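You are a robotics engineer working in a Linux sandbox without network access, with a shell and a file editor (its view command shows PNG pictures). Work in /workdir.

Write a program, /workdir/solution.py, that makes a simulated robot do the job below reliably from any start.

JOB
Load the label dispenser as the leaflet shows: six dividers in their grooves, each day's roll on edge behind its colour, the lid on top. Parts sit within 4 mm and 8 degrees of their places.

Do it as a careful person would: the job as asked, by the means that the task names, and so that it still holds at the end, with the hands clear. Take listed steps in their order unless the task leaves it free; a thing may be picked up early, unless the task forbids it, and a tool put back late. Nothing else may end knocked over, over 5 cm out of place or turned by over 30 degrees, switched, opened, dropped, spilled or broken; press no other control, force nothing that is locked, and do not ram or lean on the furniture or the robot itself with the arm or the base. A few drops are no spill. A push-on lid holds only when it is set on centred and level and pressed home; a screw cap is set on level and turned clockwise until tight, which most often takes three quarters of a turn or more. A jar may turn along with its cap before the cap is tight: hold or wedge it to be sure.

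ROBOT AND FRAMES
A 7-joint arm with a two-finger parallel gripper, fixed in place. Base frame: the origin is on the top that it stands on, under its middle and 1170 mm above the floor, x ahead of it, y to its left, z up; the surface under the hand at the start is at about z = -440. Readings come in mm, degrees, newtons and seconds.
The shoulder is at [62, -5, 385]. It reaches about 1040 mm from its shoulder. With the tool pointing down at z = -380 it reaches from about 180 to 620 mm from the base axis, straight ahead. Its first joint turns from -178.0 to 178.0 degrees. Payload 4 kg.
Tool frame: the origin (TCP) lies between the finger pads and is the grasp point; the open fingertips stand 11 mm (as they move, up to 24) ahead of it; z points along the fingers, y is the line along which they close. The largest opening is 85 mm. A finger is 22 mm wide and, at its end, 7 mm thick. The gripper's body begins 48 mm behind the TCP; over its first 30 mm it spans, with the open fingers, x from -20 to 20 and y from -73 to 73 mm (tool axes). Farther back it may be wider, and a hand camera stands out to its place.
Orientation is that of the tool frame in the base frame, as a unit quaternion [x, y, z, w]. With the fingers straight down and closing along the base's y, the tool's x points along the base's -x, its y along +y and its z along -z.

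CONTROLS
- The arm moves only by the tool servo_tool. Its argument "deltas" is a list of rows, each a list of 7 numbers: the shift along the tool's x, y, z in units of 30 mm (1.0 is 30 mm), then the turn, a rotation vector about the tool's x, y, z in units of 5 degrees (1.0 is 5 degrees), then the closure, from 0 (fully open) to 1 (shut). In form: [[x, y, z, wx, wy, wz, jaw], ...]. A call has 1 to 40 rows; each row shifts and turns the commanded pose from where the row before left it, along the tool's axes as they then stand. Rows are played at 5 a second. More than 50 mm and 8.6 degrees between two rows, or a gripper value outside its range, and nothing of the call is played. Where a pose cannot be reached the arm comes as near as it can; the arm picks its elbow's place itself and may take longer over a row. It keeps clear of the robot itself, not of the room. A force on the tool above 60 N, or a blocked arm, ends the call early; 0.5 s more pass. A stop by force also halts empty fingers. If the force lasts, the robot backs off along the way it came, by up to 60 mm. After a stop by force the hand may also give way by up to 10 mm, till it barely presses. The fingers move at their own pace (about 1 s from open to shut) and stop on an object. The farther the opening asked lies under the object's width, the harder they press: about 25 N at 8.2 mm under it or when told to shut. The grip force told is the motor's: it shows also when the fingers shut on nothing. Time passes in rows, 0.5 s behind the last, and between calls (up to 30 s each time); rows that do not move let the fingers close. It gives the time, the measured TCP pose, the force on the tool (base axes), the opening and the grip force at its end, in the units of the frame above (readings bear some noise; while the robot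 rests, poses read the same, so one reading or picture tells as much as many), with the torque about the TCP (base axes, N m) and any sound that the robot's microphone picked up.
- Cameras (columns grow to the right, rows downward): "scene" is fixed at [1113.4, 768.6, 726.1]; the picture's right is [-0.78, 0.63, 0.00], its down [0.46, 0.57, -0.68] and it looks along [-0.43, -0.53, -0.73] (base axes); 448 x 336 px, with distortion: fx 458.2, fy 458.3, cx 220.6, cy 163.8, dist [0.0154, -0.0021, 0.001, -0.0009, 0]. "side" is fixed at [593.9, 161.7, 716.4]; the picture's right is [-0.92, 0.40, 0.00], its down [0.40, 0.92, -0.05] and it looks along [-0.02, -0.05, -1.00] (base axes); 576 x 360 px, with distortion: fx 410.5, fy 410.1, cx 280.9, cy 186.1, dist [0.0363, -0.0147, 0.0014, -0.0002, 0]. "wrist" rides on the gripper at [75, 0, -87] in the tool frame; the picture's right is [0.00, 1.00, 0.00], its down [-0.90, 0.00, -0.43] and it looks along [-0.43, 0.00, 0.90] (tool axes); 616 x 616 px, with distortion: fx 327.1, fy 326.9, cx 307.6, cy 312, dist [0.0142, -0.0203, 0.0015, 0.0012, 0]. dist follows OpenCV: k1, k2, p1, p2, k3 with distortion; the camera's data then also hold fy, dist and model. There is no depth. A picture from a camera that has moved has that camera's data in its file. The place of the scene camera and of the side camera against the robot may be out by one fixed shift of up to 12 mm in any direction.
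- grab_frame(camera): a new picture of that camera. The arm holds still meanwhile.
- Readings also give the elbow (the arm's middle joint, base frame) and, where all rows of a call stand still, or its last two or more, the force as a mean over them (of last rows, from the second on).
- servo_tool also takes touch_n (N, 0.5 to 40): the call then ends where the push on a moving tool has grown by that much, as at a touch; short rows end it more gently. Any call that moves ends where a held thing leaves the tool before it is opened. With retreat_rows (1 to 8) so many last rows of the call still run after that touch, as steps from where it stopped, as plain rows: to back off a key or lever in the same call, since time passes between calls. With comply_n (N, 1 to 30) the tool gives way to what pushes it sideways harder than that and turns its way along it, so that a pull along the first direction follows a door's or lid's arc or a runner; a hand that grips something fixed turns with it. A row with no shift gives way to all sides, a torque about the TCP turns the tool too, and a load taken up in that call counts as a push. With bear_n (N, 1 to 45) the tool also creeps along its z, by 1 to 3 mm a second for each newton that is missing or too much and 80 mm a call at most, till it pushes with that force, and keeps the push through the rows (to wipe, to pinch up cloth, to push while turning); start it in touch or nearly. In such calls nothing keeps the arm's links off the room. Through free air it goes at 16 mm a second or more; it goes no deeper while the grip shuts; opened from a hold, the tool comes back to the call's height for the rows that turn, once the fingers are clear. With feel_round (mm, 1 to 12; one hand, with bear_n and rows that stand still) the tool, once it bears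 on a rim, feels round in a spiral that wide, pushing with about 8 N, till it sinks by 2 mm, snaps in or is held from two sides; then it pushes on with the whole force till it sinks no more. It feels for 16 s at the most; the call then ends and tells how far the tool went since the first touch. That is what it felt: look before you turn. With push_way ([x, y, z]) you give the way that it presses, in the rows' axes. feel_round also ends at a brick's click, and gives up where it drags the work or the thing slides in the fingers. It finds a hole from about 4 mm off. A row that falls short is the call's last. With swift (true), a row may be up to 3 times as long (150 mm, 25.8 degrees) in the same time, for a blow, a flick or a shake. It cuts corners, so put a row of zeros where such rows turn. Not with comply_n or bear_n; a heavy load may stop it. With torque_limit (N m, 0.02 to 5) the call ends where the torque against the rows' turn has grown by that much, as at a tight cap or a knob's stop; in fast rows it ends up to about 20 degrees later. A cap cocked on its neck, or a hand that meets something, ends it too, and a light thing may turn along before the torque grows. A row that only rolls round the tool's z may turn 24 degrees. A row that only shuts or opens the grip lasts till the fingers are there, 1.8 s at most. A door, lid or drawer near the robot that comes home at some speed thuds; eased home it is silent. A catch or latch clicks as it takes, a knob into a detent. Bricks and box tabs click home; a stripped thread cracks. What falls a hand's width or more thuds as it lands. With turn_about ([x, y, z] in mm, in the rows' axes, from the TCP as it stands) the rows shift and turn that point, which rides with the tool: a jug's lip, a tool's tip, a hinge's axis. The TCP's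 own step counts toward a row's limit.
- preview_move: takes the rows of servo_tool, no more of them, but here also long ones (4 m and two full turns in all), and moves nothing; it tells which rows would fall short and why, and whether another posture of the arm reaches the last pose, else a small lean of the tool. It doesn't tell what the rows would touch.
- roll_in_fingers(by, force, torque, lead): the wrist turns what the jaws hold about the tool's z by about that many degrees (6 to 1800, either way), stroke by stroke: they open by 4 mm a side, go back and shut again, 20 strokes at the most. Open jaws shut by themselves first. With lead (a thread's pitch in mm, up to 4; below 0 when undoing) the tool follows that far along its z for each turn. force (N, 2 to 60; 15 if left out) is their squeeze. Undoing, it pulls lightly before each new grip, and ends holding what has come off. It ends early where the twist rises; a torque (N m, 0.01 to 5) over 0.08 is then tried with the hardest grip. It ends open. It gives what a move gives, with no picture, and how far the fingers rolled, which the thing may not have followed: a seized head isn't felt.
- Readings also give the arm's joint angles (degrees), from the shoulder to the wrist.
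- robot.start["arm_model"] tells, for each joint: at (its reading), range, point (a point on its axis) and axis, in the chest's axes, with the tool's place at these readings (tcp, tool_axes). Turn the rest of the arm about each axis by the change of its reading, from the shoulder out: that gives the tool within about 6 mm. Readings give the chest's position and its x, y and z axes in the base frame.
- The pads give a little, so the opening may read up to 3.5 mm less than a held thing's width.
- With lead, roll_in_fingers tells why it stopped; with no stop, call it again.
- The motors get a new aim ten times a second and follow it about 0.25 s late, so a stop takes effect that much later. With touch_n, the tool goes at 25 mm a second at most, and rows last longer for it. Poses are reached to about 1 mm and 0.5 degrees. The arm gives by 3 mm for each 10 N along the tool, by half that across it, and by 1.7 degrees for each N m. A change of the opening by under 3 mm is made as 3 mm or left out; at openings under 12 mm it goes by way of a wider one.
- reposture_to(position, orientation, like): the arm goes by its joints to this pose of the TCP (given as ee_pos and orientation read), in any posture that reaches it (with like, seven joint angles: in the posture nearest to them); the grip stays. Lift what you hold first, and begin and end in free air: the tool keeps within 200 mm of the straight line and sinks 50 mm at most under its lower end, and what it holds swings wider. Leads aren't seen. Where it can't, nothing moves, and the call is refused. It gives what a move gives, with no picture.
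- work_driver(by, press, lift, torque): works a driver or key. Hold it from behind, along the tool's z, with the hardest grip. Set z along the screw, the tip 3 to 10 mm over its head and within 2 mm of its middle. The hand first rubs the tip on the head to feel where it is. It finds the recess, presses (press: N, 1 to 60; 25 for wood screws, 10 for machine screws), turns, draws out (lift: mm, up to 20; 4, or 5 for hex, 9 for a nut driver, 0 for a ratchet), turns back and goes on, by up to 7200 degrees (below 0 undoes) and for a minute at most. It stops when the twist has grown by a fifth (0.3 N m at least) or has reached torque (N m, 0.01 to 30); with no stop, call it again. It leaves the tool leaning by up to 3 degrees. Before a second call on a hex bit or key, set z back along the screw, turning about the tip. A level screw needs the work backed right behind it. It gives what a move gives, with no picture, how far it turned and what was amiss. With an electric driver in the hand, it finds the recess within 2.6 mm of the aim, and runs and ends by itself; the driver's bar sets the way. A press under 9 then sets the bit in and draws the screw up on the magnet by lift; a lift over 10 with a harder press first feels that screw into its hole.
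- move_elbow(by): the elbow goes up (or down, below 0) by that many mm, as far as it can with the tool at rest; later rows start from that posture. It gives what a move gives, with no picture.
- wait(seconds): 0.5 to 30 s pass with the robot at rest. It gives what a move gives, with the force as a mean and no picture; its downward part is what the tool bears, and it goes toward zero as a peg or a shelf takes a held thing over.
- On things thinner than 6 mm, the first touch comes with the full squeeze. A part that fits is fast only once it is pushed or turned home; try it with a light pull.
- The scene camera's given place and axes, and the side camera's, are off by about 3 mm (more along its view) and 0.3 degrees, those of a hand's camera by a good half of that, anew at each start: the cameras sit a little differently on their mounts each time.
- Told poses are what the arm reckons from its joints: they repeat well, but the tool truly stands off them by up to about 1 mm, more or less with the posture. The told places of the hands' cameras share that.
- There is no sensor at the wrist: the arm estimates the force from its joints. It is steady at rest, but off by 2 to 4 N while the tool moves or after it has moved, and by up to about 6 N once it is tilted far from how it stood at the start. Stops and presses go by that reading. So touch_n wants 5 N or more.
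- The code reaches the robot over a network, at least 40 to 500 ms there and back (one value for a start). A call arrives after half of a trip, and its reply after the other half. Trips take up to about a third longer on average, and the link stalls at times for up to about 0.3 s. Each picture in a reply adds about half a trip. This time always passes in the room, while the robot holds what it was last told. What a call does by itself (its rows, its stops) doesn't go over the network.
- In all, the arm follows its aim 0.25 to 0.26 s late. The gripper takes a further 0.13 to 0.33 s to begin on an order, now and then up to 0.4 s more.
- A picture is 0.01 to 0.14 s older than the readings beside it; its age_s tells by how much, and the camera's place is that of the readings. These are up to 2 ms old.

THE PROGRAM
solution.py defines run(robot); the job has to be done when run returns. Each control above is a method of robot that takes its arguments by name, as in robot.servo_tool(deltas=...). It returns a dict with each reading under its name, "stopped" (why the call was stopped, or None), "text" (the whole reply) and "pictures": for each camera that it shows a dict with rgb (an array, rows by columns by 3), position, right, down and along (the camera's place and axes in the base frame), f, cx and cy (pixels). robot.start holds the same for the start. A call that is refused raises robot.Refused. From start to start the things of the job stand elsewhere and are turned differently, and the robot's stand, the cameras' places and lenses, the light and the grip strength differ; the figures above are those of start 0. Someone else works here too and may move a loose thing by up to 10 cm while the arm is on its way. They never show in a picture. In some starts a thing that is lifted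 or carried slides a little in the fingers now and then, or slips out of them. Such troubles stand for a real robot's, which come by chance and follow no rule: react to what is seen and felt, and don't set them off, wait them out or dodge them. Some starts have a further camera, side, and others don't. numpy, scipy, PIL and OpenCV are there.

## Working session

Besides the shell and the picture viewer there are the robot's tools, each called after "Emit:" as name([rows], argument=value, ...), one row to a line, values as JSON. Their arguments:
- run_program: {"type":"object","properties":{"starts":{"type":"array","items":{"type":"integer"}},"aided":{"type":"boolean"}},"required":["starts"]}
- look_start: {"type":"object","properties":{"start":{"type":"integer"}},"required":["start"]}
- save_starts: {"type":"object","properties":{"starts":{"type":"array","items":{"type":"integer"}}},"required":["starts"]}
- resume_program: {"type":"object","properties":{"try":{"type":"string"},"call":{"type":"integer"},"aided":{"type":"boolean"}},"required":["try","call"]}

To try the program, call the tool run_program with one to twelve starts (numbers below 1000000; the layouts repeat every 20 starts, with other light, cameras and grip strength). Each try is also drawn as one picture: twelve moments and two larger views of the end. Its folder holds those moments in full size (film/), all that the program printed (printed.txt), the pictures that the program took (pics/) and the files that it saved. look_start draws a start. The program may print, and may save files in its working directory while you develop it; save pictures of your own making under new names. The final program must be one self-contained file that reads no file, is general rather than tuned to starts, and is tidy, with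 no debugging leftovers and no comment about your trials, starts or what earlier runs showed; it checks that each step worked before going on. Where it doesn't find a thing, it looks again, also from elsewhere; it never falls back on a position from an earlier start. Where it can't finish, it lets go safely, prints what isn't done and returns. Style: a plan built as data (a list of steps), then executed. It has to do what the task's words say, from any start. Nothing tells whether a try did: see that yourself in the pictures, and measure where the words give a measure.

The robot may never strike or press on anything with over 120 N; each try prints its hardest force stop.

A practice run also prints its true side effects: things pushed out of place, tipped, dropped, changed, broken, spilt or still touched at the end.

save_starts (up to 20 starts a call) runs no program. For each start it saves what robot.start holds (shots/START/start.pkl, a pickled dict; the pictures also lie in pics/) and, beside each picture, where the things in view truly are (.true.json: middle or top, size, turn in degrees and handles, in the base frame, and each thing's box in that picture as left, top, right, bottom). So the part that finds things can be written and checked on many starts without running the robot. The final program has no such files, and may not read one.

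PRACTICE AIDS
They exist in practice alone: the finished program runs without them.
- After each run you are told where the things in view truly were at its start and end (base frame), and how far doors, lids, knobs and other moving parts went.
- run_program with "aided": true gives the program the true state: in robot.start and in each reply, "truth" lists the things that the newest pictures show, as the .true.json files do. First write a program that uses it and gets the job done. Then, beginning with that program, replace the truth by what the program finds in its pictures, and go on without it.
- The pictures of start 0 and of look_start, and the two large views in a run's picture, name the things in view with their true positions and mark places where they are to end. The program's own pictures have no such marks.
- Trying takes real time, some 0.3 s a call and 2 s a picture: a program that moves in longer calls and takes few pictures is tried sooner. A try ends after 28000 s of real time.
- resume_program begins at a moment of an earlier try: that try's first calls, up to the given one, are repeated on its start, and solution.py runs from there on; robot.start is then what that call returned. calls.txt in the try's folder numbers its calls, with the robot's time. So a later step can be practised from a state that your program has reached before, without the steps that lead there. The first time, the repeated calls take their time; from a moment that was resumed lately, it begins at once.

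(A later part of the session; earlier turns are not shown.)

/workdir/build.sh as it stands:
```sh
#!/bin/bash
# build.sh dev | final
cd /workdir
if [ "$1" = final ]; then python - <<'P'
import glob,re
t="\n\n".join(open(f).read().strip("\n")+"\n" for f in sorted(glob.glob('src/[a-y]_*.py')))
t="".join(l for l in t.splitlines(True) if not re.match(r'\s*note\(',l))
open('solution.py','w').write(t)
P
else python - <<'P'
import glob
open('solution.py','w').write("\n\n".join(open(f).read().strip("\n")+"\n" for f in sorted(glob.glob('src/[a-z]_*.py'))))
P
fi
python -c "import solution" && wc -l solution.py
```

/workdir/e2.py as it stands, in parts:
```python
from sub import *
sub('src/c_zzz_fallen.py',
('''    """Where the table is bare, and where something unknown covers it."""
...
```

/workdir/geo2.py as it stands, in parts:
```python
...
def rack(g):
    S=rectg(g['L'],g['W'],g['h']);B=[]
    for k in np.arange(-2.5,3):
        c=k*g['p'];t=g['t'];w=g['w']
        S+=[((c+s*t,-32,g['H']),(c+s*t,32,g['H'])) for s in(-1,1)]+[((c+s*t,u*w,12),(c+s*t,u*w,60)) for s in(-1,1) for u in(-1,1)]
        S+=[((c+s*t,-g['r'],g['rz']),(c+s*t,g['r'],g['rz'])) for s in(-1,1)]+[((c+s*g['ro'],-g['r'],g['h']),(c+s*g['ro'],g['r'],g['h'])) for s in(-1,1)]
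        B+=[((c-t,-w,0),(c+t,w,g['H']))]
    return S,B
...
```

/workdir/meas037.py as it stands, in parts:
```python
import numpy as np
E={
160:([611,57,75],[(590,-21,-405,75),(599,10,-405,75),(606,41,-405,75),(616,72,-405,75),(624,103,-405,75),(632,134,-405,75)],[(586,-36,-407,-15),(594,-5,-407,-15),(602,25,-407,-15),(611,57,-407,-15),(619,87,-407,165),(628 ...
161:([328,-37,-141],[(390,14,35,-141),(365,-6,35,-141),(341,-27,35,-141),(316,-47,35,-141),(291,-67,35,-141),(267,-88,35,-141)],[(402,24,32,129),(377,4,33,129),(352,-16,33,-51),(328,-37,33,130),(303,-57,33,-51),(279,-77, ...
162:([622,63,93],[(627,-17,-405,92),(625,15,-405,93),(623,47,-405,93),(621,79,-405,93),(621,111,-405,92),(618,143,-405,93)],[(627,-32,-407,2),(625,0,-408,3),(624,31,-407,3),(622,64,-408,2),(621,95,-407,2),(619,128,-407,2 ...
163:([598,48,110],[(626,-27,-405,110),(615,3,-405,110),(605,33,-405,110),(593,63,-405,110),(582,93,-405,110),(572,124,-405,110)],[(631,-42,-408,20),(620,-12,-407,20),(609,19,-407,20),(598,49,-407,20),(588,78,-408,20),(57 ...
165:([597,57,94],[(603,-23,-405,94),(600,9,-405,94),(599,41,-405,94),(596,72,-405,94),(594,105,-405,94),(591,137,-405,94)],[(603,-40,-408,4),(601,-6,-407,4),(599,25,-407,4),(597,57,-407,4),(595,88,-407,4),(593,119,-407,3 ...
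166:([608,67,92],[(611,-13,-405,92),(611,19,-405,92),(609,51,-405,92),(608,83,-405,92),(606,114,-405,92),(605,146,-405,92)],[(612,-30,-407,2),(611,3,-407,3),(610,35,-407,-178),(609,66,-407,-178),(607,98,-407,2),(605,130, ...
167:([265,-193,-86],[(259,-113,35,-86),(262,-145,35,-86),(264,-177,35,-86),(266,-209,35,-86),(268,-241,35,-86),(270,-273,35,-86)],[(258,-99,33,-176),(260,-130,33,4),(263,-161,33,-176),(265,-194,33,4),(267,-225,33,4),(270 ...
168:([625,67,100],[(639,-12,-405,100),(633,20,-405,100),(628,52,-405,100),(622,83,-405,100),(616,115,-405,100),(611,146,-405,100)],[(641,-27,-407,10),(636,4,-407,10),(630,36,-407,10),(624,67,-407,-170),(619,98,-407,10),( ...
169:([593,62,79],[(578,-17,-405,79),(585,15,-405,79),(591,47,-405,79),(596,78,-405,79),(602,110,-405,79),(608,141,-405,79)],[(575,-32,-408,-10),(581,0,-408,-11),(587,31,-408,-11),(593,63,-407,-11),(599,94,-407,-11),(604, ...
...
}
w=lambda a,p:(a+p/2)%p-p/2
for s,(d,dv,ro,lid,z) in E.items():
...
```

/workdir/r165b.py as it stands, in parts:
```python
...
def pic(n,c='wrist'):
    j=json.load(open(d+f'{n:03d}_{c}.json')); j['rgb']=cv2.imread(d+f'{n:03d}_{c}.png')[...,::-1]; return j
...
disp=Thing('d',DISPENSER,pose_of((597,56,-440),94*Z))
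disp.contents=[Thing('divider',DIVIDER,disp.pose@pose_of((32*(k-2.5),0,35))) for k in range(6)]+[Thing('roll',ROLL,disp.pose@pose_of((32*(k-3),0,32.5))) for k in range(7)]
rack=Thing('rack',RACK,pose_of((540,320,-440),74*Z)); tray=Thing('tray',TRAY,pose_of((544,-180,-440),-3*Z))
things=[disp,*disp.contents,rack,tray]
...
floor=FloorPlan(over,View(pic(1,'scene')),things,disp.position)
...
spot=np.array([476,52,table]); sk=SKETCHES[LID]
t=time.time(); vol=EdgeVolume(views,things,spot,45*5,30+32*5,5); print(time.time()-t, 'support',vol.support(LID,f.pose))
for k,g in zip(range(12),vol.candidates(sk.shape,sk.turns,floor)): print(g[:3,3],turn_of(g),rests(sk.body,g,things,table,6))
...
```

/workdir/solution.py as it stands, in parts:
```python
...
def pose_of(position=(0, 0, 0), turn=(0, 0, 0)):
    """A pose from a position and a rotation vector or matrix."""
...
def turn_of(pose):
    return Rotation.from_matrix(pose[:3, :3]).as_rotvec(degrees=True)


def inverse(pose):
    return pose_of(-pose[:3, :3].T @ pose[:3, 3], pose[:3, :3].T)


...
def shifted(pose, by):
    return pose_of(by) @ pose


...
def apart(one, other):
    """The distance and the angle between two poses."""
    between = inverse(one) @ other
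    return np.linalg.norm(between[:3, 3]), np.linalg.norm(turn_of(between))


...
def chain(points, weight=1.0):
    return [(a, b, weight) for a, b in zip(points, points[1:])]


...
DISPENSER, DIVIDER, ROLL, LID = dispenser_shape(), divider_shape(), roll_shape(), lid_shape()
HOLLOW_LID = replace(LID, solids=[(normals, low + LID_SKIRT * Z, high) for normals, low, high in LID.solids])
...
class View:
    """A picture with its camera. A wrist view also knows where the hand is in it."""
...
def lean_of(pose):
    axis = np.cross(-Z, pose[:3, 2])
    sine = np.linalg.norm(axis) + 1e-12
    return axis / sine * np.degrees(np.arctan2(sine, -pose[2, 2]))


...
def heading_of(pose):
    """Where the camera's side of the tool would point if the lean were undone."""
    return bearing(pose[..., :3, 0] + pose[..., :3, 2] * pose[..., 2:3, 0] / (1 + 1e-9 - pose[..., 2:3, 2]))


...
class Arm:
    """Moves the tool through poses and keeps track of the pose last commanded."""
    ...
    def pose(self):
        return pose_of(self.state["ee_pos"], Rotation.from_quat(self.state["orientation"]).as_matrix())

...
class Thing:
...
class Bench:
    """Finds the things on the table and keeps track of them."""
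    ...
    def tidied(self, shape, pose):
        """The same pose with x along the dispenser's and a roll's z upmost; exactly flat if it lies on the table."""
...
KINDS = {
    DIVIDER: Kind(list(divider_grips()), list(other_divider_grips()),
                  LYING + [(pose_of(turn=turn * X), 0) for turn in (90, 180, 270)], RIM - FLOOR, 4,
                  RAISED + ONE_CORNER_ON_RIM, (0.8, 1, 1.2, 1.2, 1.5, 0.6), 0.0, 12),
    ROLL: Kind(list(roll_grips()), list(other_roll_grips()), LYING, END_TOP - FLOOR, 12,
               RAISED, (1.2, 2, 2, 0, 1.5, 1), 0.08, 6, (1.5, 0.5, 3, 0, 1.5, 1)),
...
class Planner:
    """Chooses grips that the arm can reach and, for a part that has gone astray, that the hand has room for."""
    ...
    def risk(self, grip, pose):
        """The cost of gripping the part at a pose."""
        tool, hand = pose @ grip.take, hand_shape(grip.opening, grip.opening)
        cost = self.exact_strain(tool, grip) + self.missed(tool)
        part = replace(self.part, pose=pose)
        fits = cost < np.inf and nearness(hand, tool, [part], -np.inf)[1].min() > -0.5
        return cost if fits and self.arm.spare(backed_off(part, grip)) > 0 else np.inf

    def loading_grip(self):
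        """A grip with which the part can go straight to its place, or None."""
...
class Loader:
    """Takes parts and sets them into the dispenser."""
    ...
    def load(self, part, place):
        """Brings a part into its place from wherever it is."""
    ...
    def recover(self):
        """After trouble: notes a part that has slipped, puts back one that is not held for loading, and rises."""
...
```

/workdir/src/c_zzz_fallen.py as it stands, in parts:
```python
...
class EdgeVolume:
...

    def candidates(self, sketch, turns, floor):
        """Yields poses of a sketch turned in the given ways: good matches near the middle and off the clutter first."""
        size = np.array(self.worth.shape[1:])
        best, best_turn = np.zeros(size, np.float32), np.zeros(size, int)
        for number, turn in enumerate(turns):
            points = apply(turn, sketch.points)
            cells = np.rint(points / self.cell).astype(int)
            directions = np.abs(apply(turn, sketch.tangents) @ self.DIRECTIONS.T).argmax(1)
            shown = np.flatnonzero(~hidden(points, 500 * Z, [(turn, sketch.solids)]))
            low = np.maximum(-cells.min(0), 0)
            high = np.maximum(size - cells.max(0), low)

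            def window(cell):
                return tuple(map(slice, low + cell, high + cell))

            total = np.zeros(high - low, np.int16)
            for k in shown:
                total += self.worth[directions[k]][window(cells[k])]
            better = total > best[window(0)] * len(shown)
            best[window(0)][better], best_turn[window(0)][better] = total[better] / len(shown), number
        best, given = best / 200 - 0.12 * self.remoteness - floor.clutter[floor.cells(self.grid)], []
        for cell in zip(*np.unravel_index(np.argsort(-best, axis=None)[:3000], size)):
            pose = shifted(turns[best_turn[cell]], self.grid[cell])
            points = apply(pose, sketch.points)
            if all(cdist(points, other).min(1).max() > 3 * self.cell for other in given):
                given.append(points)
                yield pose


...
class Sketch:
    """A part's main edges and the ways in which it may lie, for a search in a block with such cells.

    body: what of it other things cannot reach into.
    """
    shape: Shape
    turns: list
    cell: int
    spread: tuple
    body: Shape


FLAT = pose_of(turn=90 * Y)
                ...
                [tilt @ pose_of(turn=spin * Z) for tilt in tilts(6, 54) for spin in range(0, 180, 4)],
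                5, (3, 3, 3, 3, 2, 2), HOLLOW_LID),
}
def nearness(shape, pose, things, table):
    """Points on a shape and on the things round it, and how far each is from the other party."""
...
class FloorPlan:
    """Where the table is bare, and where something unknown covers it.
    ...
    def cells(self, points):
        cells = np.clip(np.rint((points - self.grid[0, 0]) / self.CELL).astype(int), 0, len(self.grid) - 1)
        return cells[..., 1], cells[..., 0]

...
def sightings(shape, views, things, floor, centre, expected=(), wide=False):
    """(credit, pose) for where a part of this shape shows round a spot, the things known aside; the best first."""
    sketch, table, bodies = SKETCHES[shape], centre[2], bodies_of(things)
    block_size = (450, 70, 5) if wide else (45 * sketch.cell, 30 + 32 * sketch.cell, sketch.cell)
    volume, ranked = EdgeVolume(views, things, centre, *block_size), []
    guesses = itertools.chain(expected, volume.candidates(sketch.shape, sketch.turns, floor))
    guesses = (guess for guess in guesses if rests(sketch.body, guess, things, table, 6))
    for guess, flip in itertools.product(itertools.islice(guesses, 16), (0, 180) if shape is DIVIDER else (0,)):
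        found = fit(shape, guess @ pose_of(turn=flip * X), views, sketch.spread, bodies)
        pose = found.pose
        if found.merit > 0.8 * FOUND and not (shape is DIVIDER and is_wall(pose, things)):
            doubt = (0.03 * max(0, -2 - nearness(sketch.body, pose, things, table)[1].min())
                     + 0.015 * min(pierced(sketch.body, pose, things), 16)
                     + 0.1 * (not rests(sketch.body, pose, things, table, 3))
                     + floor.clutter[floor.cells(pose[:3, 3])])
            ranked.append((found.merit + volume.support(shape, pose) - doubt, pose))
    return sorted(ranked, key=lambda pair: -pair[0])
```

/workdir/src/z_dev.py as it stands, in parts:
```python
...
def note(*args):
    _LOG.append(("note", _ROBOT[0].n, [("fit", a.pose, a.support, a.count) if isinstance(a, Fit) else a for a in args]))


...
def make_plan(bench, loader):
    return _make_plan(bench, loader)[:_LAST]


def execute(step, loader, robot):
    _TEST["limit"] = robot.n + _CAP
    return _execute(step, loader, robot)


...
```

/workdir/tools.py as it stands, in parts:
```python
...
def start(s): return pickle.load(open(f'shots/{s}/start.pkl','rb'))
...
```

```bash
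cd /workdir && python - <<'P'
p='src/c_zzz_fallen.py'; s=open(p).read()
def sub(a,b):
    global s
    assert s.count(a)==1,(a,s.count(a)); s=s.replace(a,b)
sub('''    def candidates(self, sketch, turns, floor):''','''    def candidates(self, sketch, turns, clutter):''')
sub('''self.remoteness - floor.clutter[floor.cells(self.grid)], []''','''self.remoteness - clutter(self.grid), []''')
sub('''    body: what of it other things cannot reach into.
''','''    body: what of it other things cannot reach into. large: whether it looks like clutter itself from high up.
''')
sub('''    body: Shape
''','''    body: Shape
    large: bool = False
''')
sub('''(3, 3, 3, 3, 2, 2), HOLLOW_LID),''','''(3, 3, 3, 3, 2, 2), HOLLOW_LID, large=True),''')
sub('''    guesses = itertools.chain(expected, volume.candidates(sketch.shape, sketch.turns, floor))
''','''
    def clutter(points):
        return 0 if sketch.large else floor.clutter[floor.cells(points)]

    guesses = itertools.chain(expected, volume.candidates(sketch.shape, sketch.turns, clutter))
''')
sub('''+ floor.clutter[floor.cells(pose[:3, 3])])''','''+ clutter(pose[:3, 3]))''')
open(p,'w').write(s)
P
./build.sh final; awk 'length>120' solution.py
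python - <<'P'
s=open('r165b.py').read()
s=s.replace("pose_of((544,-180,-440),-3*Z)","pose_of((544,-180,-440),87*Z)")
i=s.index("t=time.time(); vol=")
s=s[:i]+'''
import sys,pickle,glob,types
t=time.time()
R=sightings(LID,views,things,floor,spot,[shifted(true,22*Z)])
for c,p in R[:6]: print(round(c,2),p[:3,3],turn_of(p),nearness(sk.body,p,things,table)[1].min())
print(time.time()-t)
st=pickle.load(open(sorted(glob.glob('shots/205/start.pkl')+glob.glob('shots/225/start.pkl'))[0],'rb'))
arm=Arm(types.SimpleNamespace(start=st))
b=Bench.__new__(Bench); b.arm=arm; b.table=table; b.dispenser,b.rack,b.tray=disp,rack,tray
lid=Thing('lid',LID,b.tidied(LID,R[0][1]),astray=True); b.known=things+[lid]
b.floor=FloorPlan(over+views,View(pic(1,'scene')),b.known,disp.position)
pl=Planner(arm,b,lid,disp.pose@pose_of(60*Z)); g=pl.loading_grip()
print('grip',g and (g.hold[:3,3],lean_of(g.hold),heading_of(g.hold),g.width,pl.risk(g,lid.pose)),time.time()-t)
'''
open('r165c.py','w').write(s)
P
python r165c.py
```

```text
2093 solution.py
d [ 596.5   57.2 -441.6] 0.639796996093903
rack [ 540.5  329.  -441.7] 0.603537421931949
tray [ 544.7 -179.6 -442.1] 0.5202724952741874
fit [ 473.5   52.5 -441.3] [ 0.  -0.  91.6] 0.626682453433961 1032
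rests True True 0.20771499632263613 0 0.3763589032527106
1.25 [ 473.5   52.5 -441.2] [-0.1 -0.1 91.6] 0.25235437705231334
1.25 [ 473.5   52.5 -441.3] [ 0.1  0.  91.6] 0.09431713262711128
1.25 [ 473.5   52.5 -441.3] [-0.1 -0.2 91.6] 0.027706284162036354
1.25 [ 473.5   52.5 -441.3] [ 0.1  0.1 91.6] 0.15691558507120362
1.24 [ 473.4   52.5 -441.3] [ 0.2  0.2 91.6] 0.021343784916837194
0.89 [ 473.9   39.4 -440.9] [ 0.3 -0.2 91.5] 0.032108670232105396
16.609984874725342
grip (array([ 0. ,  0. , 42.2]), array([-0., -0.,  0.]), np.float64(0.0), 14, np.float64(0.02356336275655013)) 17.86542558670044
```

```bash
cd /workdir && cp solution.py old/final_4.py && sed -n 366,388p runs/039_start165/calls.txt | paste - - - -
```

```text
366 862.6 s servo_tool	367 862.9 s grab_frame	368 867.9 s servo_tool	369 881.0 s reposture_to
370 883.4 s servo_tool	371 884.9 s servo_tool	372 885.2 s grab_frame	373 888.0 s servo_tool
374 888.4 s grab_frame	375 890.5 s servo_tool	376 893.6 s servo_tool	377 895.7 s servo_tool
378 897.8 s servo_tool	379 900.4 s servo_tool	380 903.5 s servo_tool	381 907.9 s reposture_to
382 910.1 s servo_tool	383 911.3 s servo_tool	384 911.7 s grab_frame	385 912.9 s servo_tool
386 916.2 s servo_tool	387 917.6 s servo_tool	388 918.0 s grab_frame	
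```

```bash
cd /workdir && grep -n "open(\|pickle\|arm_model\|start" src/z_dev.py | head -20; python - <<'P'
import pickle,glob,json,base64,cv2,numpy as np
st=pickle.load(open(sorted(glob.glob('shots/205/start.pkl')+glob.glob('shots/225/start.pkl'))[0],'rb'))
model=json.loads(json.dumps(st['arm_model'],default=lambda a:np.asarray(a).tolist()))
d='runs/039_start165/pics/'
j=json.load(open(d+'000_wrist.json')); png=base64.b64encode(open(d+'000_wrist.png','rb').read()).decode()
h=f'''

def run(robot):
    import base64
    j={j!r}
    j["rgb"]=cv2.imdecode(np.frombuffer(base64.b64decode({png!r}),np.uint8),1)[...,::-1]
    print(robot.start["text"])
    robot.start["arm_model"]={model!r}
    robot.start["pictures"]={{"wrist":j}}
    arm=Arm(robot); arm.opening=0; bench=Bench(arm); loader=Loader(arm,bench)
    d=bench.dispenser; d.pose=pose_of((596.5,57.2,-441.3),94*Z); bench.table=-441.3
    d.contents=[Thing("divider",DIVIDER,d.pose@pose_of((32*(k-2.5),0,35))) for k in range(6)]+[Thing("roll",ROLL,d.pose@pose_of((32*(k-3),0,32.5))) for k in range(7)]
    bench.rack.contents=[]; bench.tray.contents=[]
    bench.rack.pose=pose_of((540.5,329,-441.3),74.5*Z); bench.tray.pose=pose_of((544.7,-179.6,-441.3),87*Z)
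    bench.lid.pose=pose_of((477,52,-441.3),91*Z); bench.lid.astray=True
    bench.known=[d,*d.contents,bench.rack,bench.tray,bench.lid]
    grip=min(KINDS[LID].grips,key=lambda g:apart(bench.lid.pose@g.hold,arm.pose)[1])
    loader.part,loader.grip,loader.held,loader.origin=bench.lid,grip,inverse(grip.hold),bench.lid.pose@grip.hold
    loader.recover()
    globals()["ATTEMPTS"]=2
    print([execute(step,loader,robot) for step in make_plan(bench,loader)[-2:]])
'''
open('solution.py','w').write(open('old/final_4.py').read()+h)
P
python -c "import solution"
```

```text
1:import pickle as _pickle, time as _time, traceback as _tb
37:    rnd = np.random.default_rng(int(np.asarray(arm.robot.start["pictures"]["wrist"]["rgb"]).sum()))
89:        self._r, self.start, self.Refused, self.n = robot, robot.start, robot.Refused, 0
110:    _LOG.append(("start", 0, {}, {k: v for k, v in robot.start.items() if k != "pictures"}, _pack(robot.start.get("pictures"))))
116:        _pickle.dump(_LOG, open("log.pkl", "wb"))
```

Emit:
resume_program(try="runs/039_start165", call=379, aided=false)

```text
start 165: the program ran to its end; ended at 1032 s after 55 calls; force stops 0; side effects: none; picture: runs/040_start165/film.png
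truly, at the start (base frame, mm): label dispenser middle [597.0, 56.0, -405.0], turned 94.0 degrees; divider middle [517.0, 240.0, -404.0], turned 74.0 degrees; divider middle [525.0, 271.0, -404.0], turned 74.0 degrees; divider middle [534.0, 303.0, -404.0], turned 74.0 degrees; divider middle [543.0, 335.0, -404.0], turned 74.0 degrees; divider middle [552.0, 367.0, -404.0], turned 74.0 degrees; divider middle [561.0, 399.0, -404.0], turned 74.0 degrees; monday label roll middle [547.0, -125.0, -406.0], turned -3.0 degrees; tuesday label roll middle [541.0, -236.0, -406.0], turned -3.0 degrees; wednesday label roll middle [458.0, -148.0, -406.0], turned -3.0 degrees; thursday label roll middle [631.0, -213.0, -406.0], turned -3.0 degrees; friday label roll middle [544.0, -180.0, -406.0], turned -3.0 degrees; saturday label roll middle [455.0, -204.0, -406.0], turned -3.0 degrees; sunday label roll middle [634.0, -157.0, -406.0], turned -3.0 degrees; dispenser lid middle [477.0, 52.0, -422.0], turned 91.0 degrees; syrup pump middle [5.0, 410.0, 15.0], slid to -0.0 (shut 0.0, open 35.0)
truly, at the end (base frame, mm): label dispenser middle [597.0, 56.0, -405.0], turned 94.0 degrees; divider middle [603.0, -24.0, -405.0], turned 94.0 degrees; divider middle [601.0, 8.0, -405.0], turned 94.0 degrees; divider middle [599.0, 41.0, -405.0], turned 94.0 degrees; divider middle [596.0, 72.0, -405.0], turned 94.0 degrees; divider middle [594.0, 104.0, -405.0], turned 94.0 degrees; divider middle [591.0, 136.0, -405.0], turned 94.0 degrees; monday label roll middle [604.0, -40.0, -407.0], turned 4.0 degrees; tuesday label roll middle [602.0, -9.0, -408.0], turned 4.0 degrees; wednesday label roll middle [599.0, 25.0, -407.0], turned 4.0 degrees; thursday label roll middle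 [598.0, 55.0, -408.0], turned -176.0 degrees; friday label roll middle [595.0, 88.0, -408.0], turned 4.0 degrees; saturday label roll middle [593.0, 120.0, -407.0], turned -176.0 degrees; sunday label roll middle [590.0, 150.0, -407.0], turned 4.0 degrees; dispenser lid middle [598.0, 57.0, -362.0], turned 94.0 degrees; roll cradle middle [544.0, -180.0, -435.0], turned 87.0 degrees
truly, parts that move: syrup pump slides from 0 (shut) to 35 (open) mm: -0 at the start, -0 to -0 on the way, -0 at the end
time_s: 899.9
ee_pos: [475.9, 51.8, -282.7]
orientation: [0.697, 0.717, -0.002, -0.001]
wrist_force: [-0.3, -0.3, -0.1]
moment: [-0.1, 0.02, 0.17]
gripper_width: 0.0
finger_force: 31.8
joint angles: [7.0, 95.9, 0.0, 83.7, 2.2, 0.7, 82.4]
elbow: [476.0, 46.0, 341.2]
joints allow a turn about the tool's z of: [360.0, -260.0]
chest position: [0.0, 0.0, 385.0]
chest axes: [[1.0, 0.0, 0.0], [0.0, 1.0, 0.0], [0.0, 0.0, 1.0]]
[True, True]
```

```bash
cd /workdir && cp solution.py probe165b.py && cp old/final_4.py solution.py
```

```text
(no output)
```

```bash
cd /workdir && cmp solution.py old/final_4.py && grep -c "note(" solution.py; tail -15 solution.py
```

```text
0
            print(f"Trying to {step.title}: {trouble}")
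    return False


def run(robot):
    arm = Arm(robot)
    bench = Bench(arm)
    loader = Loader(arm, bench)
    plan = make_plan(bench, loader)
    for number, step in enumerate(plan):
        if not execute(step, loader, robot):
            loader.withdraw()
            print("Not done: " + "; ".join(left.title for left in plan[number:]) + ".")
            return
    print("The dispenser is loaded and its lid is on.")
```

Emit:
run_program(starts=[182,185,191,192,193,196], aided=false)

```text
start 182: the program ran to its end; ended at 733 s after 402 calls; force stops 0; side effects: none; picture: runs/041_start182/film.png
truly, at the start (base frame, mm): label dispenser middle [623.0, 63.0, -405.0], turned 92.0 degrees; divider middle [588.0, 259.0, -404.0], turned 126.0 degrees; divider middle [569.0, 286.0, -404.0], turned 126.0 degrees; divider middle [550.0, 313.0, -404.0], turned 126.0 degrees; divider middle [530.0, 340.0, -404.0], turned 126.0 degrees; divider middle [511.0, 366.0, -404.0], turned 126.0 degrees; divider middle [492.0, 393.0, -404.0], turned 126.0 degrees; monday label roll middle [524.0, -107.0, -406.0], turned 2.0 degrees; tuesday label roll middle [527.0, -219.0, -406.0], turned 2.0 degrees; wednesday label roll middle [437.0, -137.0, -406.0], turned 2.0 degrees; thursday label roll middle [614.0, -188.0, -406.0], turned 2.0 degrees; friday label roll middle [526.0, -163.0, -406.0], turned 2.0 degrees; saturday label roll middle [438.0, -193.0, -406.0], turned 2.0 degrees; sunday label roll middle [613.0, -132.0, -406.0], turned 2.0 degrees; dispenser lid middle [478.0, 78.0, -422.0], turned 94.0 degrees
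truly, at the end (base frame, mm): label dispenser middle [623.0, 62.0, -405.0], turned 92.0 degrees; divider middle [626.0, -18.0, -405.0], turned 93.0 degrees; divider middle [625.0, 14.0, -405.0], turned 92.0 degrees; divider middle [623.0, 46.0, -405.0], turned 92.0 degrees; divider middle [621.0, 78.0, -405.0], turned 92.0 degrees; divider middle [621.0, 110.0, -405.0], turned 92.0 degrees; divider middle [619.0, 142.0, -405.0], turned 92.0 degrees; monday label roll middle [627.0, -34.0, -407.0], turned -177.0 degrees; tuesday label roll middle [625.0, -1.0, -407.0], turned 3.0 degrees; wednesday label roll middle [624.0, 31.0, -407.0], turned -178.0 degrees; thursday label roll middle [622.0, 63.0, -408.0], turned 2.0 degrees; friday label roll middle [622.0, 93.0, -407.0], turned -178.0 degrees; saturday label roll middle [620.0, 126.0, -407.0], turned 2.0 degrees; sunday label roll middle [619.0, 157.0, -408.0], turned 2.0 degrees; dispenser lid middle [623.0, 62.0, -362.0], turned 93.0 degrees; roll cradle middle [526.0, -163.0, -435.0], turned 92.0 degrees
The dispenser is loaded and its lid is on.

start 185: the program ran to its end; ended at 884 s after 432 calls; force stops 0; side effects: none; picture: runs/041_start185/film.png
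truly, at the start (base frame, mm): label dispenser middle [597.0, 56.0, -405.0], turned 94.0 degrees; divider middle [517.0, 240.0, -404.0], turned 74.0 degrees; divider middle [525.0, 271.0, -404.0], turned 74.0 degrees; divider middle [534.0, 303.0, -404.0], turned 74.0 degrees; divider middle [543.0, 335.0, -404.0], turned 74.0 degrees; divider middle [552.0, 367.0, -404.0], turned 74.0 degrees; divider middle [561.0, 399.0, -404.0], turned 74.0 degrees; monday label roll middle [547.0, -125.0, -406.0], turned -3.0 degrees; tuesday label roll middle [541.0, -236.0, -406.0], turned -3.0 degrees; wednesday label roll middle [458.0, -148.0, -406.0], turned -3.0 degrees; thursday label roll middle [631.0, -213.0, -406.0], turned -3.0 degrees; friday label roll middle [544.0, -180.0, -406.0], turned -3.0 degrees; saturday label roll middle [455.0, -204.0, -406.0], turned -3.0 degrees; sunday label roll middle [634.0, -157.0, -406.0], turned -3.0 degrees; dispenser lid middle [477.0, 52.0, -422.0], turned 91.0 degrees
truly, at the end (base frame, mm): label dispenser middle [596.0, 57.0, -405.0], turned 94.0 degrees; divider middle [603.0, -23.0, -405.0], turned 94.0 degrees; divider middle [599.0, 9.0, -405.0], turned 94.0 degrees; divider middle [597.0, 41.0, -405.0], turned 94.0 degrees; divider middle [595.0, 73.0, -405.0], turned 94.0 degrees; divider middle [594.0, 105.0, -405.0], turned 94.0 degrees; divider middle [590.0, 136.0, -405.0], turned 94.0 degrees; monday label roll middle [603.0, -40.0, -408.0], turned 4.0 degrees; tuesday label roll middle [601.0, -7.0, -407.0], turned 4.0 degrees; wednesday label roll middle [599.0, 25.0, -407.0], turned 4.0 degrees; thursday label roll middle [596.0, 57.0, -407.0], turned 4.0 degrees; friday label roll middle [594.0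, 89.0, -407.0], turned 4.0 degrees; saturday label roll middle [592.0, 121.0, -408.0], turned 4.0 degrees; sunday label roll middle [589.0, 150.0, -407.0], turned 4.0 degrees; dispenser lid middle [597.0, 57.0, -362.0], turned 94.0 degrees; roll cradle middle [544.0, -180.0, -435.0], turned 87.0 degrees
The dispenser is loaded and its lid is on.

start 191: the program ran to its end; ended at 1567 s after 724 calls; force stops 0; side effects: none; picture: runs/041_start191/film.png
truly, at the start (base frame, mm): label dispenser middle [253.0, -215.0, 35.0], turned -96.0 degrees; divider middle [154.0, -363.0, 36.0], turned -87.0 degrees; divider middle [156.0, -396.0, 36.0], turned -87.0 degrees; divider middle [158.0, -429.0, 36.0], turned -87.0 degrees; divider middle [159.0, -462.0, 36.0], turned -87.0 degrees; divider middle [161.0, -495.0, 36.0], turned -87.0 degrees; divider middle [163.0, -528.0, 36.0], turned -87.0 degrees; monday label roll middle [307.0, -29.0, 34.0], turned 179.0 degrees; tuesday label roll middle [309.0, 83.0, 34.0], turned 179.0 degrees; wednesday label roll middle [396.0, -2.0, 34.0], turned 179.0 degrees; thursday label roll middle [221.0, 56.0, 34.0], turned 179.0 degrees; friday label roll middle [308.0, 27.0, 34.0], turned 179.0 degrees; saturday label roll middle [397.0, 54.0, 34.0], turned 179.0 degrees; sunday label roll middle [220.0, 0.0, 34.0], turned 179.0 degrees; dispenser lid middle [395.0, -289.0, 18.0], turned -88.0 degrees; leaflet middle [558.0, -210.0, 133.0], turned -90.0 degrees
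truly, at the end (base frame, mm): label dispenser middle [254.0, -216.0, 35.0], turned -95.0 degrees; divider middle [262.0, -137.0, 35.0], turned -96.0 degrees; divider middle [259.0, -168.0, 35.0], turned -95.0 degrees; divider middle [256.0, -200.0, 35.0], turned -96.0 degrees; divider middle [253.0, -232.0, 35.0], turned -95.0 degrees; divider middle [250.0, -264.0, 35.0], turned -95.0 degrees; divider middle [247.0, -296.0, 35.0], turned -96.0 degrees; monday label roll middle [264.0, -121.0, 33.0], turned -6.0 degrees; tuesday label roll middle [261.0, -152.0, 33.0], turned -5.0 degrees; wednesday label roll middle [258.0, -183.0, 33.0], turned -6.0 degrees; thursday label roll middle [255.0, -216.0, 33.0], turned -6.0 degrees; friday label roll middle [252.0, -248.0, 33.0], turned 175.0 degrees; saturday label roll middle [249.0, -280.0, 33.0], turned 175.0 degrees; sunday label roll middle [245.0, -312.0, 33.0], turned -6.0 degrees; dispenser lid middle [255.0, -216.0, 78.0], turned -96.0 degrees; roll cradle middle [308.0, 27.0, 5.0], turned -91.0 degrees
Trying to stand divider 2 in its groove: the arm stopped: stopped in row 7: the held thing left the tool; the commanded pose is now the measured one
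Trying to stand divider 2 in its groove: the fingers missed the divider
Trying to stand divider 2 in its groove: the arm stopped: the held thing left the tool; the commanded pose is now the measured one
The dispenser is loaded and its lid is on.

start 192: the program ran to its end; ended at 814 s after 392 calls; force stops 0; side effects: none; picture: runs/041_start192/film.png
truly, at the start (base frame, mm): label dispenser middle [259.0, -193.0, 35.0], turned -89.0 degrees; divider middle [188.0, -388.0, 36.0], turned -90.0 degrees; divider middle [188.0, -421.0, 36.0], turned -90.0 degrees; divider middle [188.0, -454.0, 36.0], turned -90.0 degrees; divider middle [188.0, -487.0, 36.0], turned -90.0 degrees; divider middle [188.0, -520.0, 36.0], turned -90.0 degrees; divider middle [188.0, -553.0, 36.0], turned -90.0 degrees; monday label roll middle [265.0, -7.0, 34.0], turned 178.0 degrees; tuesday label roll middle [269.0, 105.0, 34.0], turned 178.0 degrees; wednesday label roll middle [354.0, 18.0, 34.0], turned 178.0 degrees; thursday label roll middle [180.0, 80.0, 34.0], turned 178.0 degrees; friday label roll middle [267.0, 49.0, 34.0], turned 178.0 degrees; saturday label roll middle [356.0, 74.0, 34.0], turned 178.0 degrees; sunday label roll middle [178.0, 24.0, 34.0], turned 178.0 degrees; dispenser lid middle [372.0, -270.0, 18.0], turned -90.0 degrees; leaflet middle [557.0, -194.0, 133.0], turned -87.0 degrees
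truly, at the end (base frame, mm): label dispenser middle [262.0, -193.0, 35.0], turned -89.0 degrees; divider middle [261.0, -113.0, 35.0], turned -89.0 degrees; divider middle [261.0, -145.0, 35.0], turned -89.0 degrees; divider middle [261.0, -177.0, 35.0], turned -89.0 degrees; divider middle [262.0, -209.0, 35.0], turned -89.0 degrees; divider middle [262.0, -241.0, 35.0], turned -89.0 degrees; divider middle [262.0, -273.0, 35.0], turned -89.0 degrees; monday label roll middle [260.0, -98.0, 33.0], turned -179.0 degrees; tuesday label roll middle [261.0, -130.0, 33.0], turned 0.0 degrees; wednesday label roll middle [261.0, -161.0, 33.0], turned 1.0 degrees; thursday label roll middle [261.0, -193.0, 33.0], turned 1.0 degrees; friday label roll middle [262.0, -225.0, 33.0], turned 1.0 degrees; saturday label roll middle [263.0, -257.0, 33.0], turned -179.0 degrees; sunday label roll middle [263.0, -290.0, 33.0], turned 1.0 degrees; dispenser lid middle [262.0, -194.0, 78.0], turned -89.0 degrees; roll cradle middle [267.0, 49.0, 5.0], turned -92.0 degrees
The dispenser is loaded and its lid is on.

start 193: the program ran to its end; ended at 868 s after 381 calls; force stops 0; side effects: none; picture: runs/041_start193/film.png
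truly, at the start (base frame, mm): label dispenser middle [619.0, 55.0, -405.0], turned 91.0 degrees; divider middle [539.0, 219.0, -404.0], turned 88.0 degrees; divider middle [541.0, 252.0, -404.0], turned 88.0 degrees; divider middle [542.0, 285.0, -404.0], turned 88.0 degrees; divider middle [543.0, 318.0, -404.0], turned 88.0 degrees; divider middle [545.0, 351.0, -404.0], turned 88.0 degrees; divider middle [546.0, 384.0, -404.0], turned 88.0 degrees; monday label roll middle [587.0, -101.0, -406.0], turned 0.0 degrees; tuesday label roll middle [587.0, -213.0, -406.0], turned 0.0 degrees; wednesday label roll middle [499.0, -128.0, -406.0], turned 0.0 degrees; thursday label roll middle [675.0, -186.0, -406.0], turned 0.0 degrees; friday label roll middle [587.0, -157.0, -406.0], turned 0.0 degrees; saturday label roll middle [499.0, -184.0, -406.0], turned 0.0 degrees; sunday label roll middle [675.0, -130.0, -406.0], turned 0.0 degrees; dispenser lid middle [466.0, 69.0, -422.0], turned 88.0 degrees
truly, at the end (base frame, mm): label dispenser middle [617.0, 56.0, -405.0], turned 91.0 degrees; divider middle [619.0, -24.0, -405.0], turned 91.0 degrees; divider middle [618.0, 8.0, -405.0], turned 91.0 degrees; divider middle [617.0, 40.0, -405.0], turned 91.0 degrees; divider middle [617.0, 72.0, -405.0], turned 91.0 degrees; divider middle [617.0, 104.0, -405.0], turned 91.0 degrees; divider middle [616.0, 136.0, -405.0], turned 91.0 degrees; monday label roll middle [619.0, -40.0, -407.0], turned -179.0 degrees; tuesday label roll middle [619.0, -8.0, -407.0], turned -179.0 degrees; wednesday label roll middle [618.0, 24.0, -407.0], turned -179.0 degrees; thursday label roll middle [618.0, 56.0, -408.0], turned -179.0 degrees; friday label roll middle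 [617.0, 87.0, -407.0], turned 1.0 degrees; saturday label roll middle [616.0, 122.0, -408.0], turned 1.0 degrees; sunday label roll middle [615.0, 152.0, -408.0], turned -179.0 degrees; dispenser lid middle [617.0, 56.0, -362.0], turned 91.0 degrees; roll cradle middle [587.0, -157.0, -435.0], turned 90.0 degrees
The dispenser is loaded and its lid is on.

start 196: the program ran to its end; ended at 832 s after 377 calls; force stops 0; side effects: none; picture: runs/041_start196/film.png
truly, at the start (base frame, mm): label dispenser middle [604.0, 62.0, -405.0], turned 84.0 degrees; divider middle [566.0, 256.0, -404.0], turned 117.0 degrees; divider middle [551.0, 286.0, -404.0], turned 117.0 degrees; divider middle [536.0, 315.0, -404.0], turned 117.0 degrees; divider middle [521.0, 345.0, -404.0], turned 117.0 degrees; divider middle [507.0, 374.0, -404.0], turned 117.0 degrees; divider middle [492.0, 404.0, -404.0], turned 117.0 degrees; monday label roll middle [520.0, -106.0, -406.0], turned 1.0 degrees; tuesday label roll middle [521.0, -218.0, -406.0], turned 1.0 degrees; wednesday label roll middle [432.0, -135.0, -406.0], turned 1.0 degrees; thursday label roll middle [608.0, -190.0, -406.0], turned 1.0 degrees; friday label roll middle [520.0, -162.0, -406.0], turned 1.0 degrees; saturday label roll middle [433.0, -191.0, -406.0], turned 1.0 degrees; sunday label roll middle [608.0, -134.0, -406.0], turned 1.0 degrees; dispenser lid middle [463.0, 84.0, -422.0], turned 86.0 degrees
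truly, at the end (base frame, mm): label dispenser middle [604.0, 62.0, -405.0], turned 84.0 degrees; divider middle [596.0, -18.0, -405.0], turned 84.0 degrees; divider middle [600.0, 13.0, -405.0], turned 84.0 degrees; divider middle [603.0, 46.0, -405.0], turned 84.0 degrees; divider middle [606.0, 77.0, -405.0], turned 84.0 degrees; divider middle [610.0, 109.0, -405.0], turned 84.0 degrees; divider middle [613.0, 141.0, -405.0], turned 84.0 degrees; monday label roll middle [594.0, -34.0, -408.0], turned -6.0 degrees; tuesday label roll middle [597.0, -2.0, -407.0], turned -6.0 degrees; wednesday label roll middle [601.0, 30.0, -408.0], turned -6.0 degrees; thursday label roll middle [604.0, 61.0, -407.0], turned -6.0 degrees; friday label roll middle [607.0, 93.0, -407.0], turned -6.0 degrees; saturday label roll middle [611.0, 125.0, -407.0], turned -7.0 degrees; sunday label roll middle [614.0, 157.0, -408.0], turned -6.0 degrees; dispenser lid middle [605.0, 62.0, -362.0], turned 84.0 degrees; roll cradle middle [521.0, -162.0, -435.0], turned 91.0 degrees
The dispenser is loaded and its lid is on.
```

```bash
cd /workdir && cmp solution.py runs/041_start191/solution.py && echo same && python - <<'P'
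s=open('meas037.py').read()
exec('''import numpy as np
E={
182:([623,62,92],[(626,-18,-405,93),(625,14,-405,92),(623,46,-405,92),(621,78,-405,92),(621,110,-405,92),(619,142,-405,92)],[(627,-34,-407,-177),(625,-1,-407,3),(624,31,-407,-178),(622,63,-408,2),(622,93,-407,-178),(620,126,-407,2),(619,157,-408,2)],(623,62,-362,93),-405),
185:([596,57,94],[(603,-23,-405,94),(599,9,-405,94),(597,41,-405,94),(595,73,-405,94),(594,105,-405,94),(590,136,-405,94)],[(603,-40,-408,4),(601,-7,-407,4),(599,25,-407,4),(596,57,-407,4),(594,89,-407,4),(592,121,-408,4),(589,150,-407,4)],(597,57,-362,94),-405),
191:([254,-216,-95],[(262,-137,35,-96),(259,-168,35,-95),(256,-200,35,-96),(253,-232,35,-95),(250,-264,35,-95),(247,-296,35,-96)],[(264,-121,33,-6),(261,-152,33,-5),(258,-183,33,-6),(255,-216,33,-6),(252,-248,33,175),(249,-280,33,175),(245,-312,33,-6)],(255,-216,78,-96),35),
192:([262,-193,-89],[(261,-113,35,-89),(261,-145,35,-89),(261,-177,35,-89),(262,-209,35,-89),(262,-241,35,-89),(262,-273,35,-89)],[(260,-98,33,-179),(261,-130,33,0),(261,-161,33,1),(261,-193,33,1),(262,-225,33,1),(263,-257,33,-179),(263,-290,33,1)],(262,-194,78,-89),35),
193:([617,56,91],[(619,-24,-405,91),(618,8,-405,91),(617,40,-405,91),(617,72,-405,91),(617,104,-405,91),(616,136,-405,91)],[(619,-40,-407,-179),(619,-8,-407,-179),(618,24,-407,-179),(618,56,-408,-179),(617,87,-407,1),(616,122,-408,1),(615,152,-408,-179)],(617,56,-362,91),-405),
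196:([604,62,84],[(596,-18,-405,84),(600,13,-405,84),(603,46,-405,84),(606,77,-405,84),(610,109,-405,84),(613,141,-405,84)],[(594,-34,-408,-6),(597,-2,-407,-6),(601,30,-408,-6),(604,61,-407,-6),(607,93,-407,-6),(611,125,-407,-7),(614,157,-408,-6)],(605,62,-362,84),-405),
}
'''+s[s.index('w=lambda'):])
P
```

```text
same
182 div 1.4 roll 1.5 lid 0.0 ang 1
185 div 1.4 roll 2.8 lid 1.0 ang 0
191 div 1.2 roll 1.8 lid 1.0 ang 1
192 div 1.4 roll 1.3 lid 1.0 ang 1
193 div 0.8 roll 2.1 lid 0.0 ang 0
196 div 1.6 roll 1.1 lid 1.0 ang 1
```

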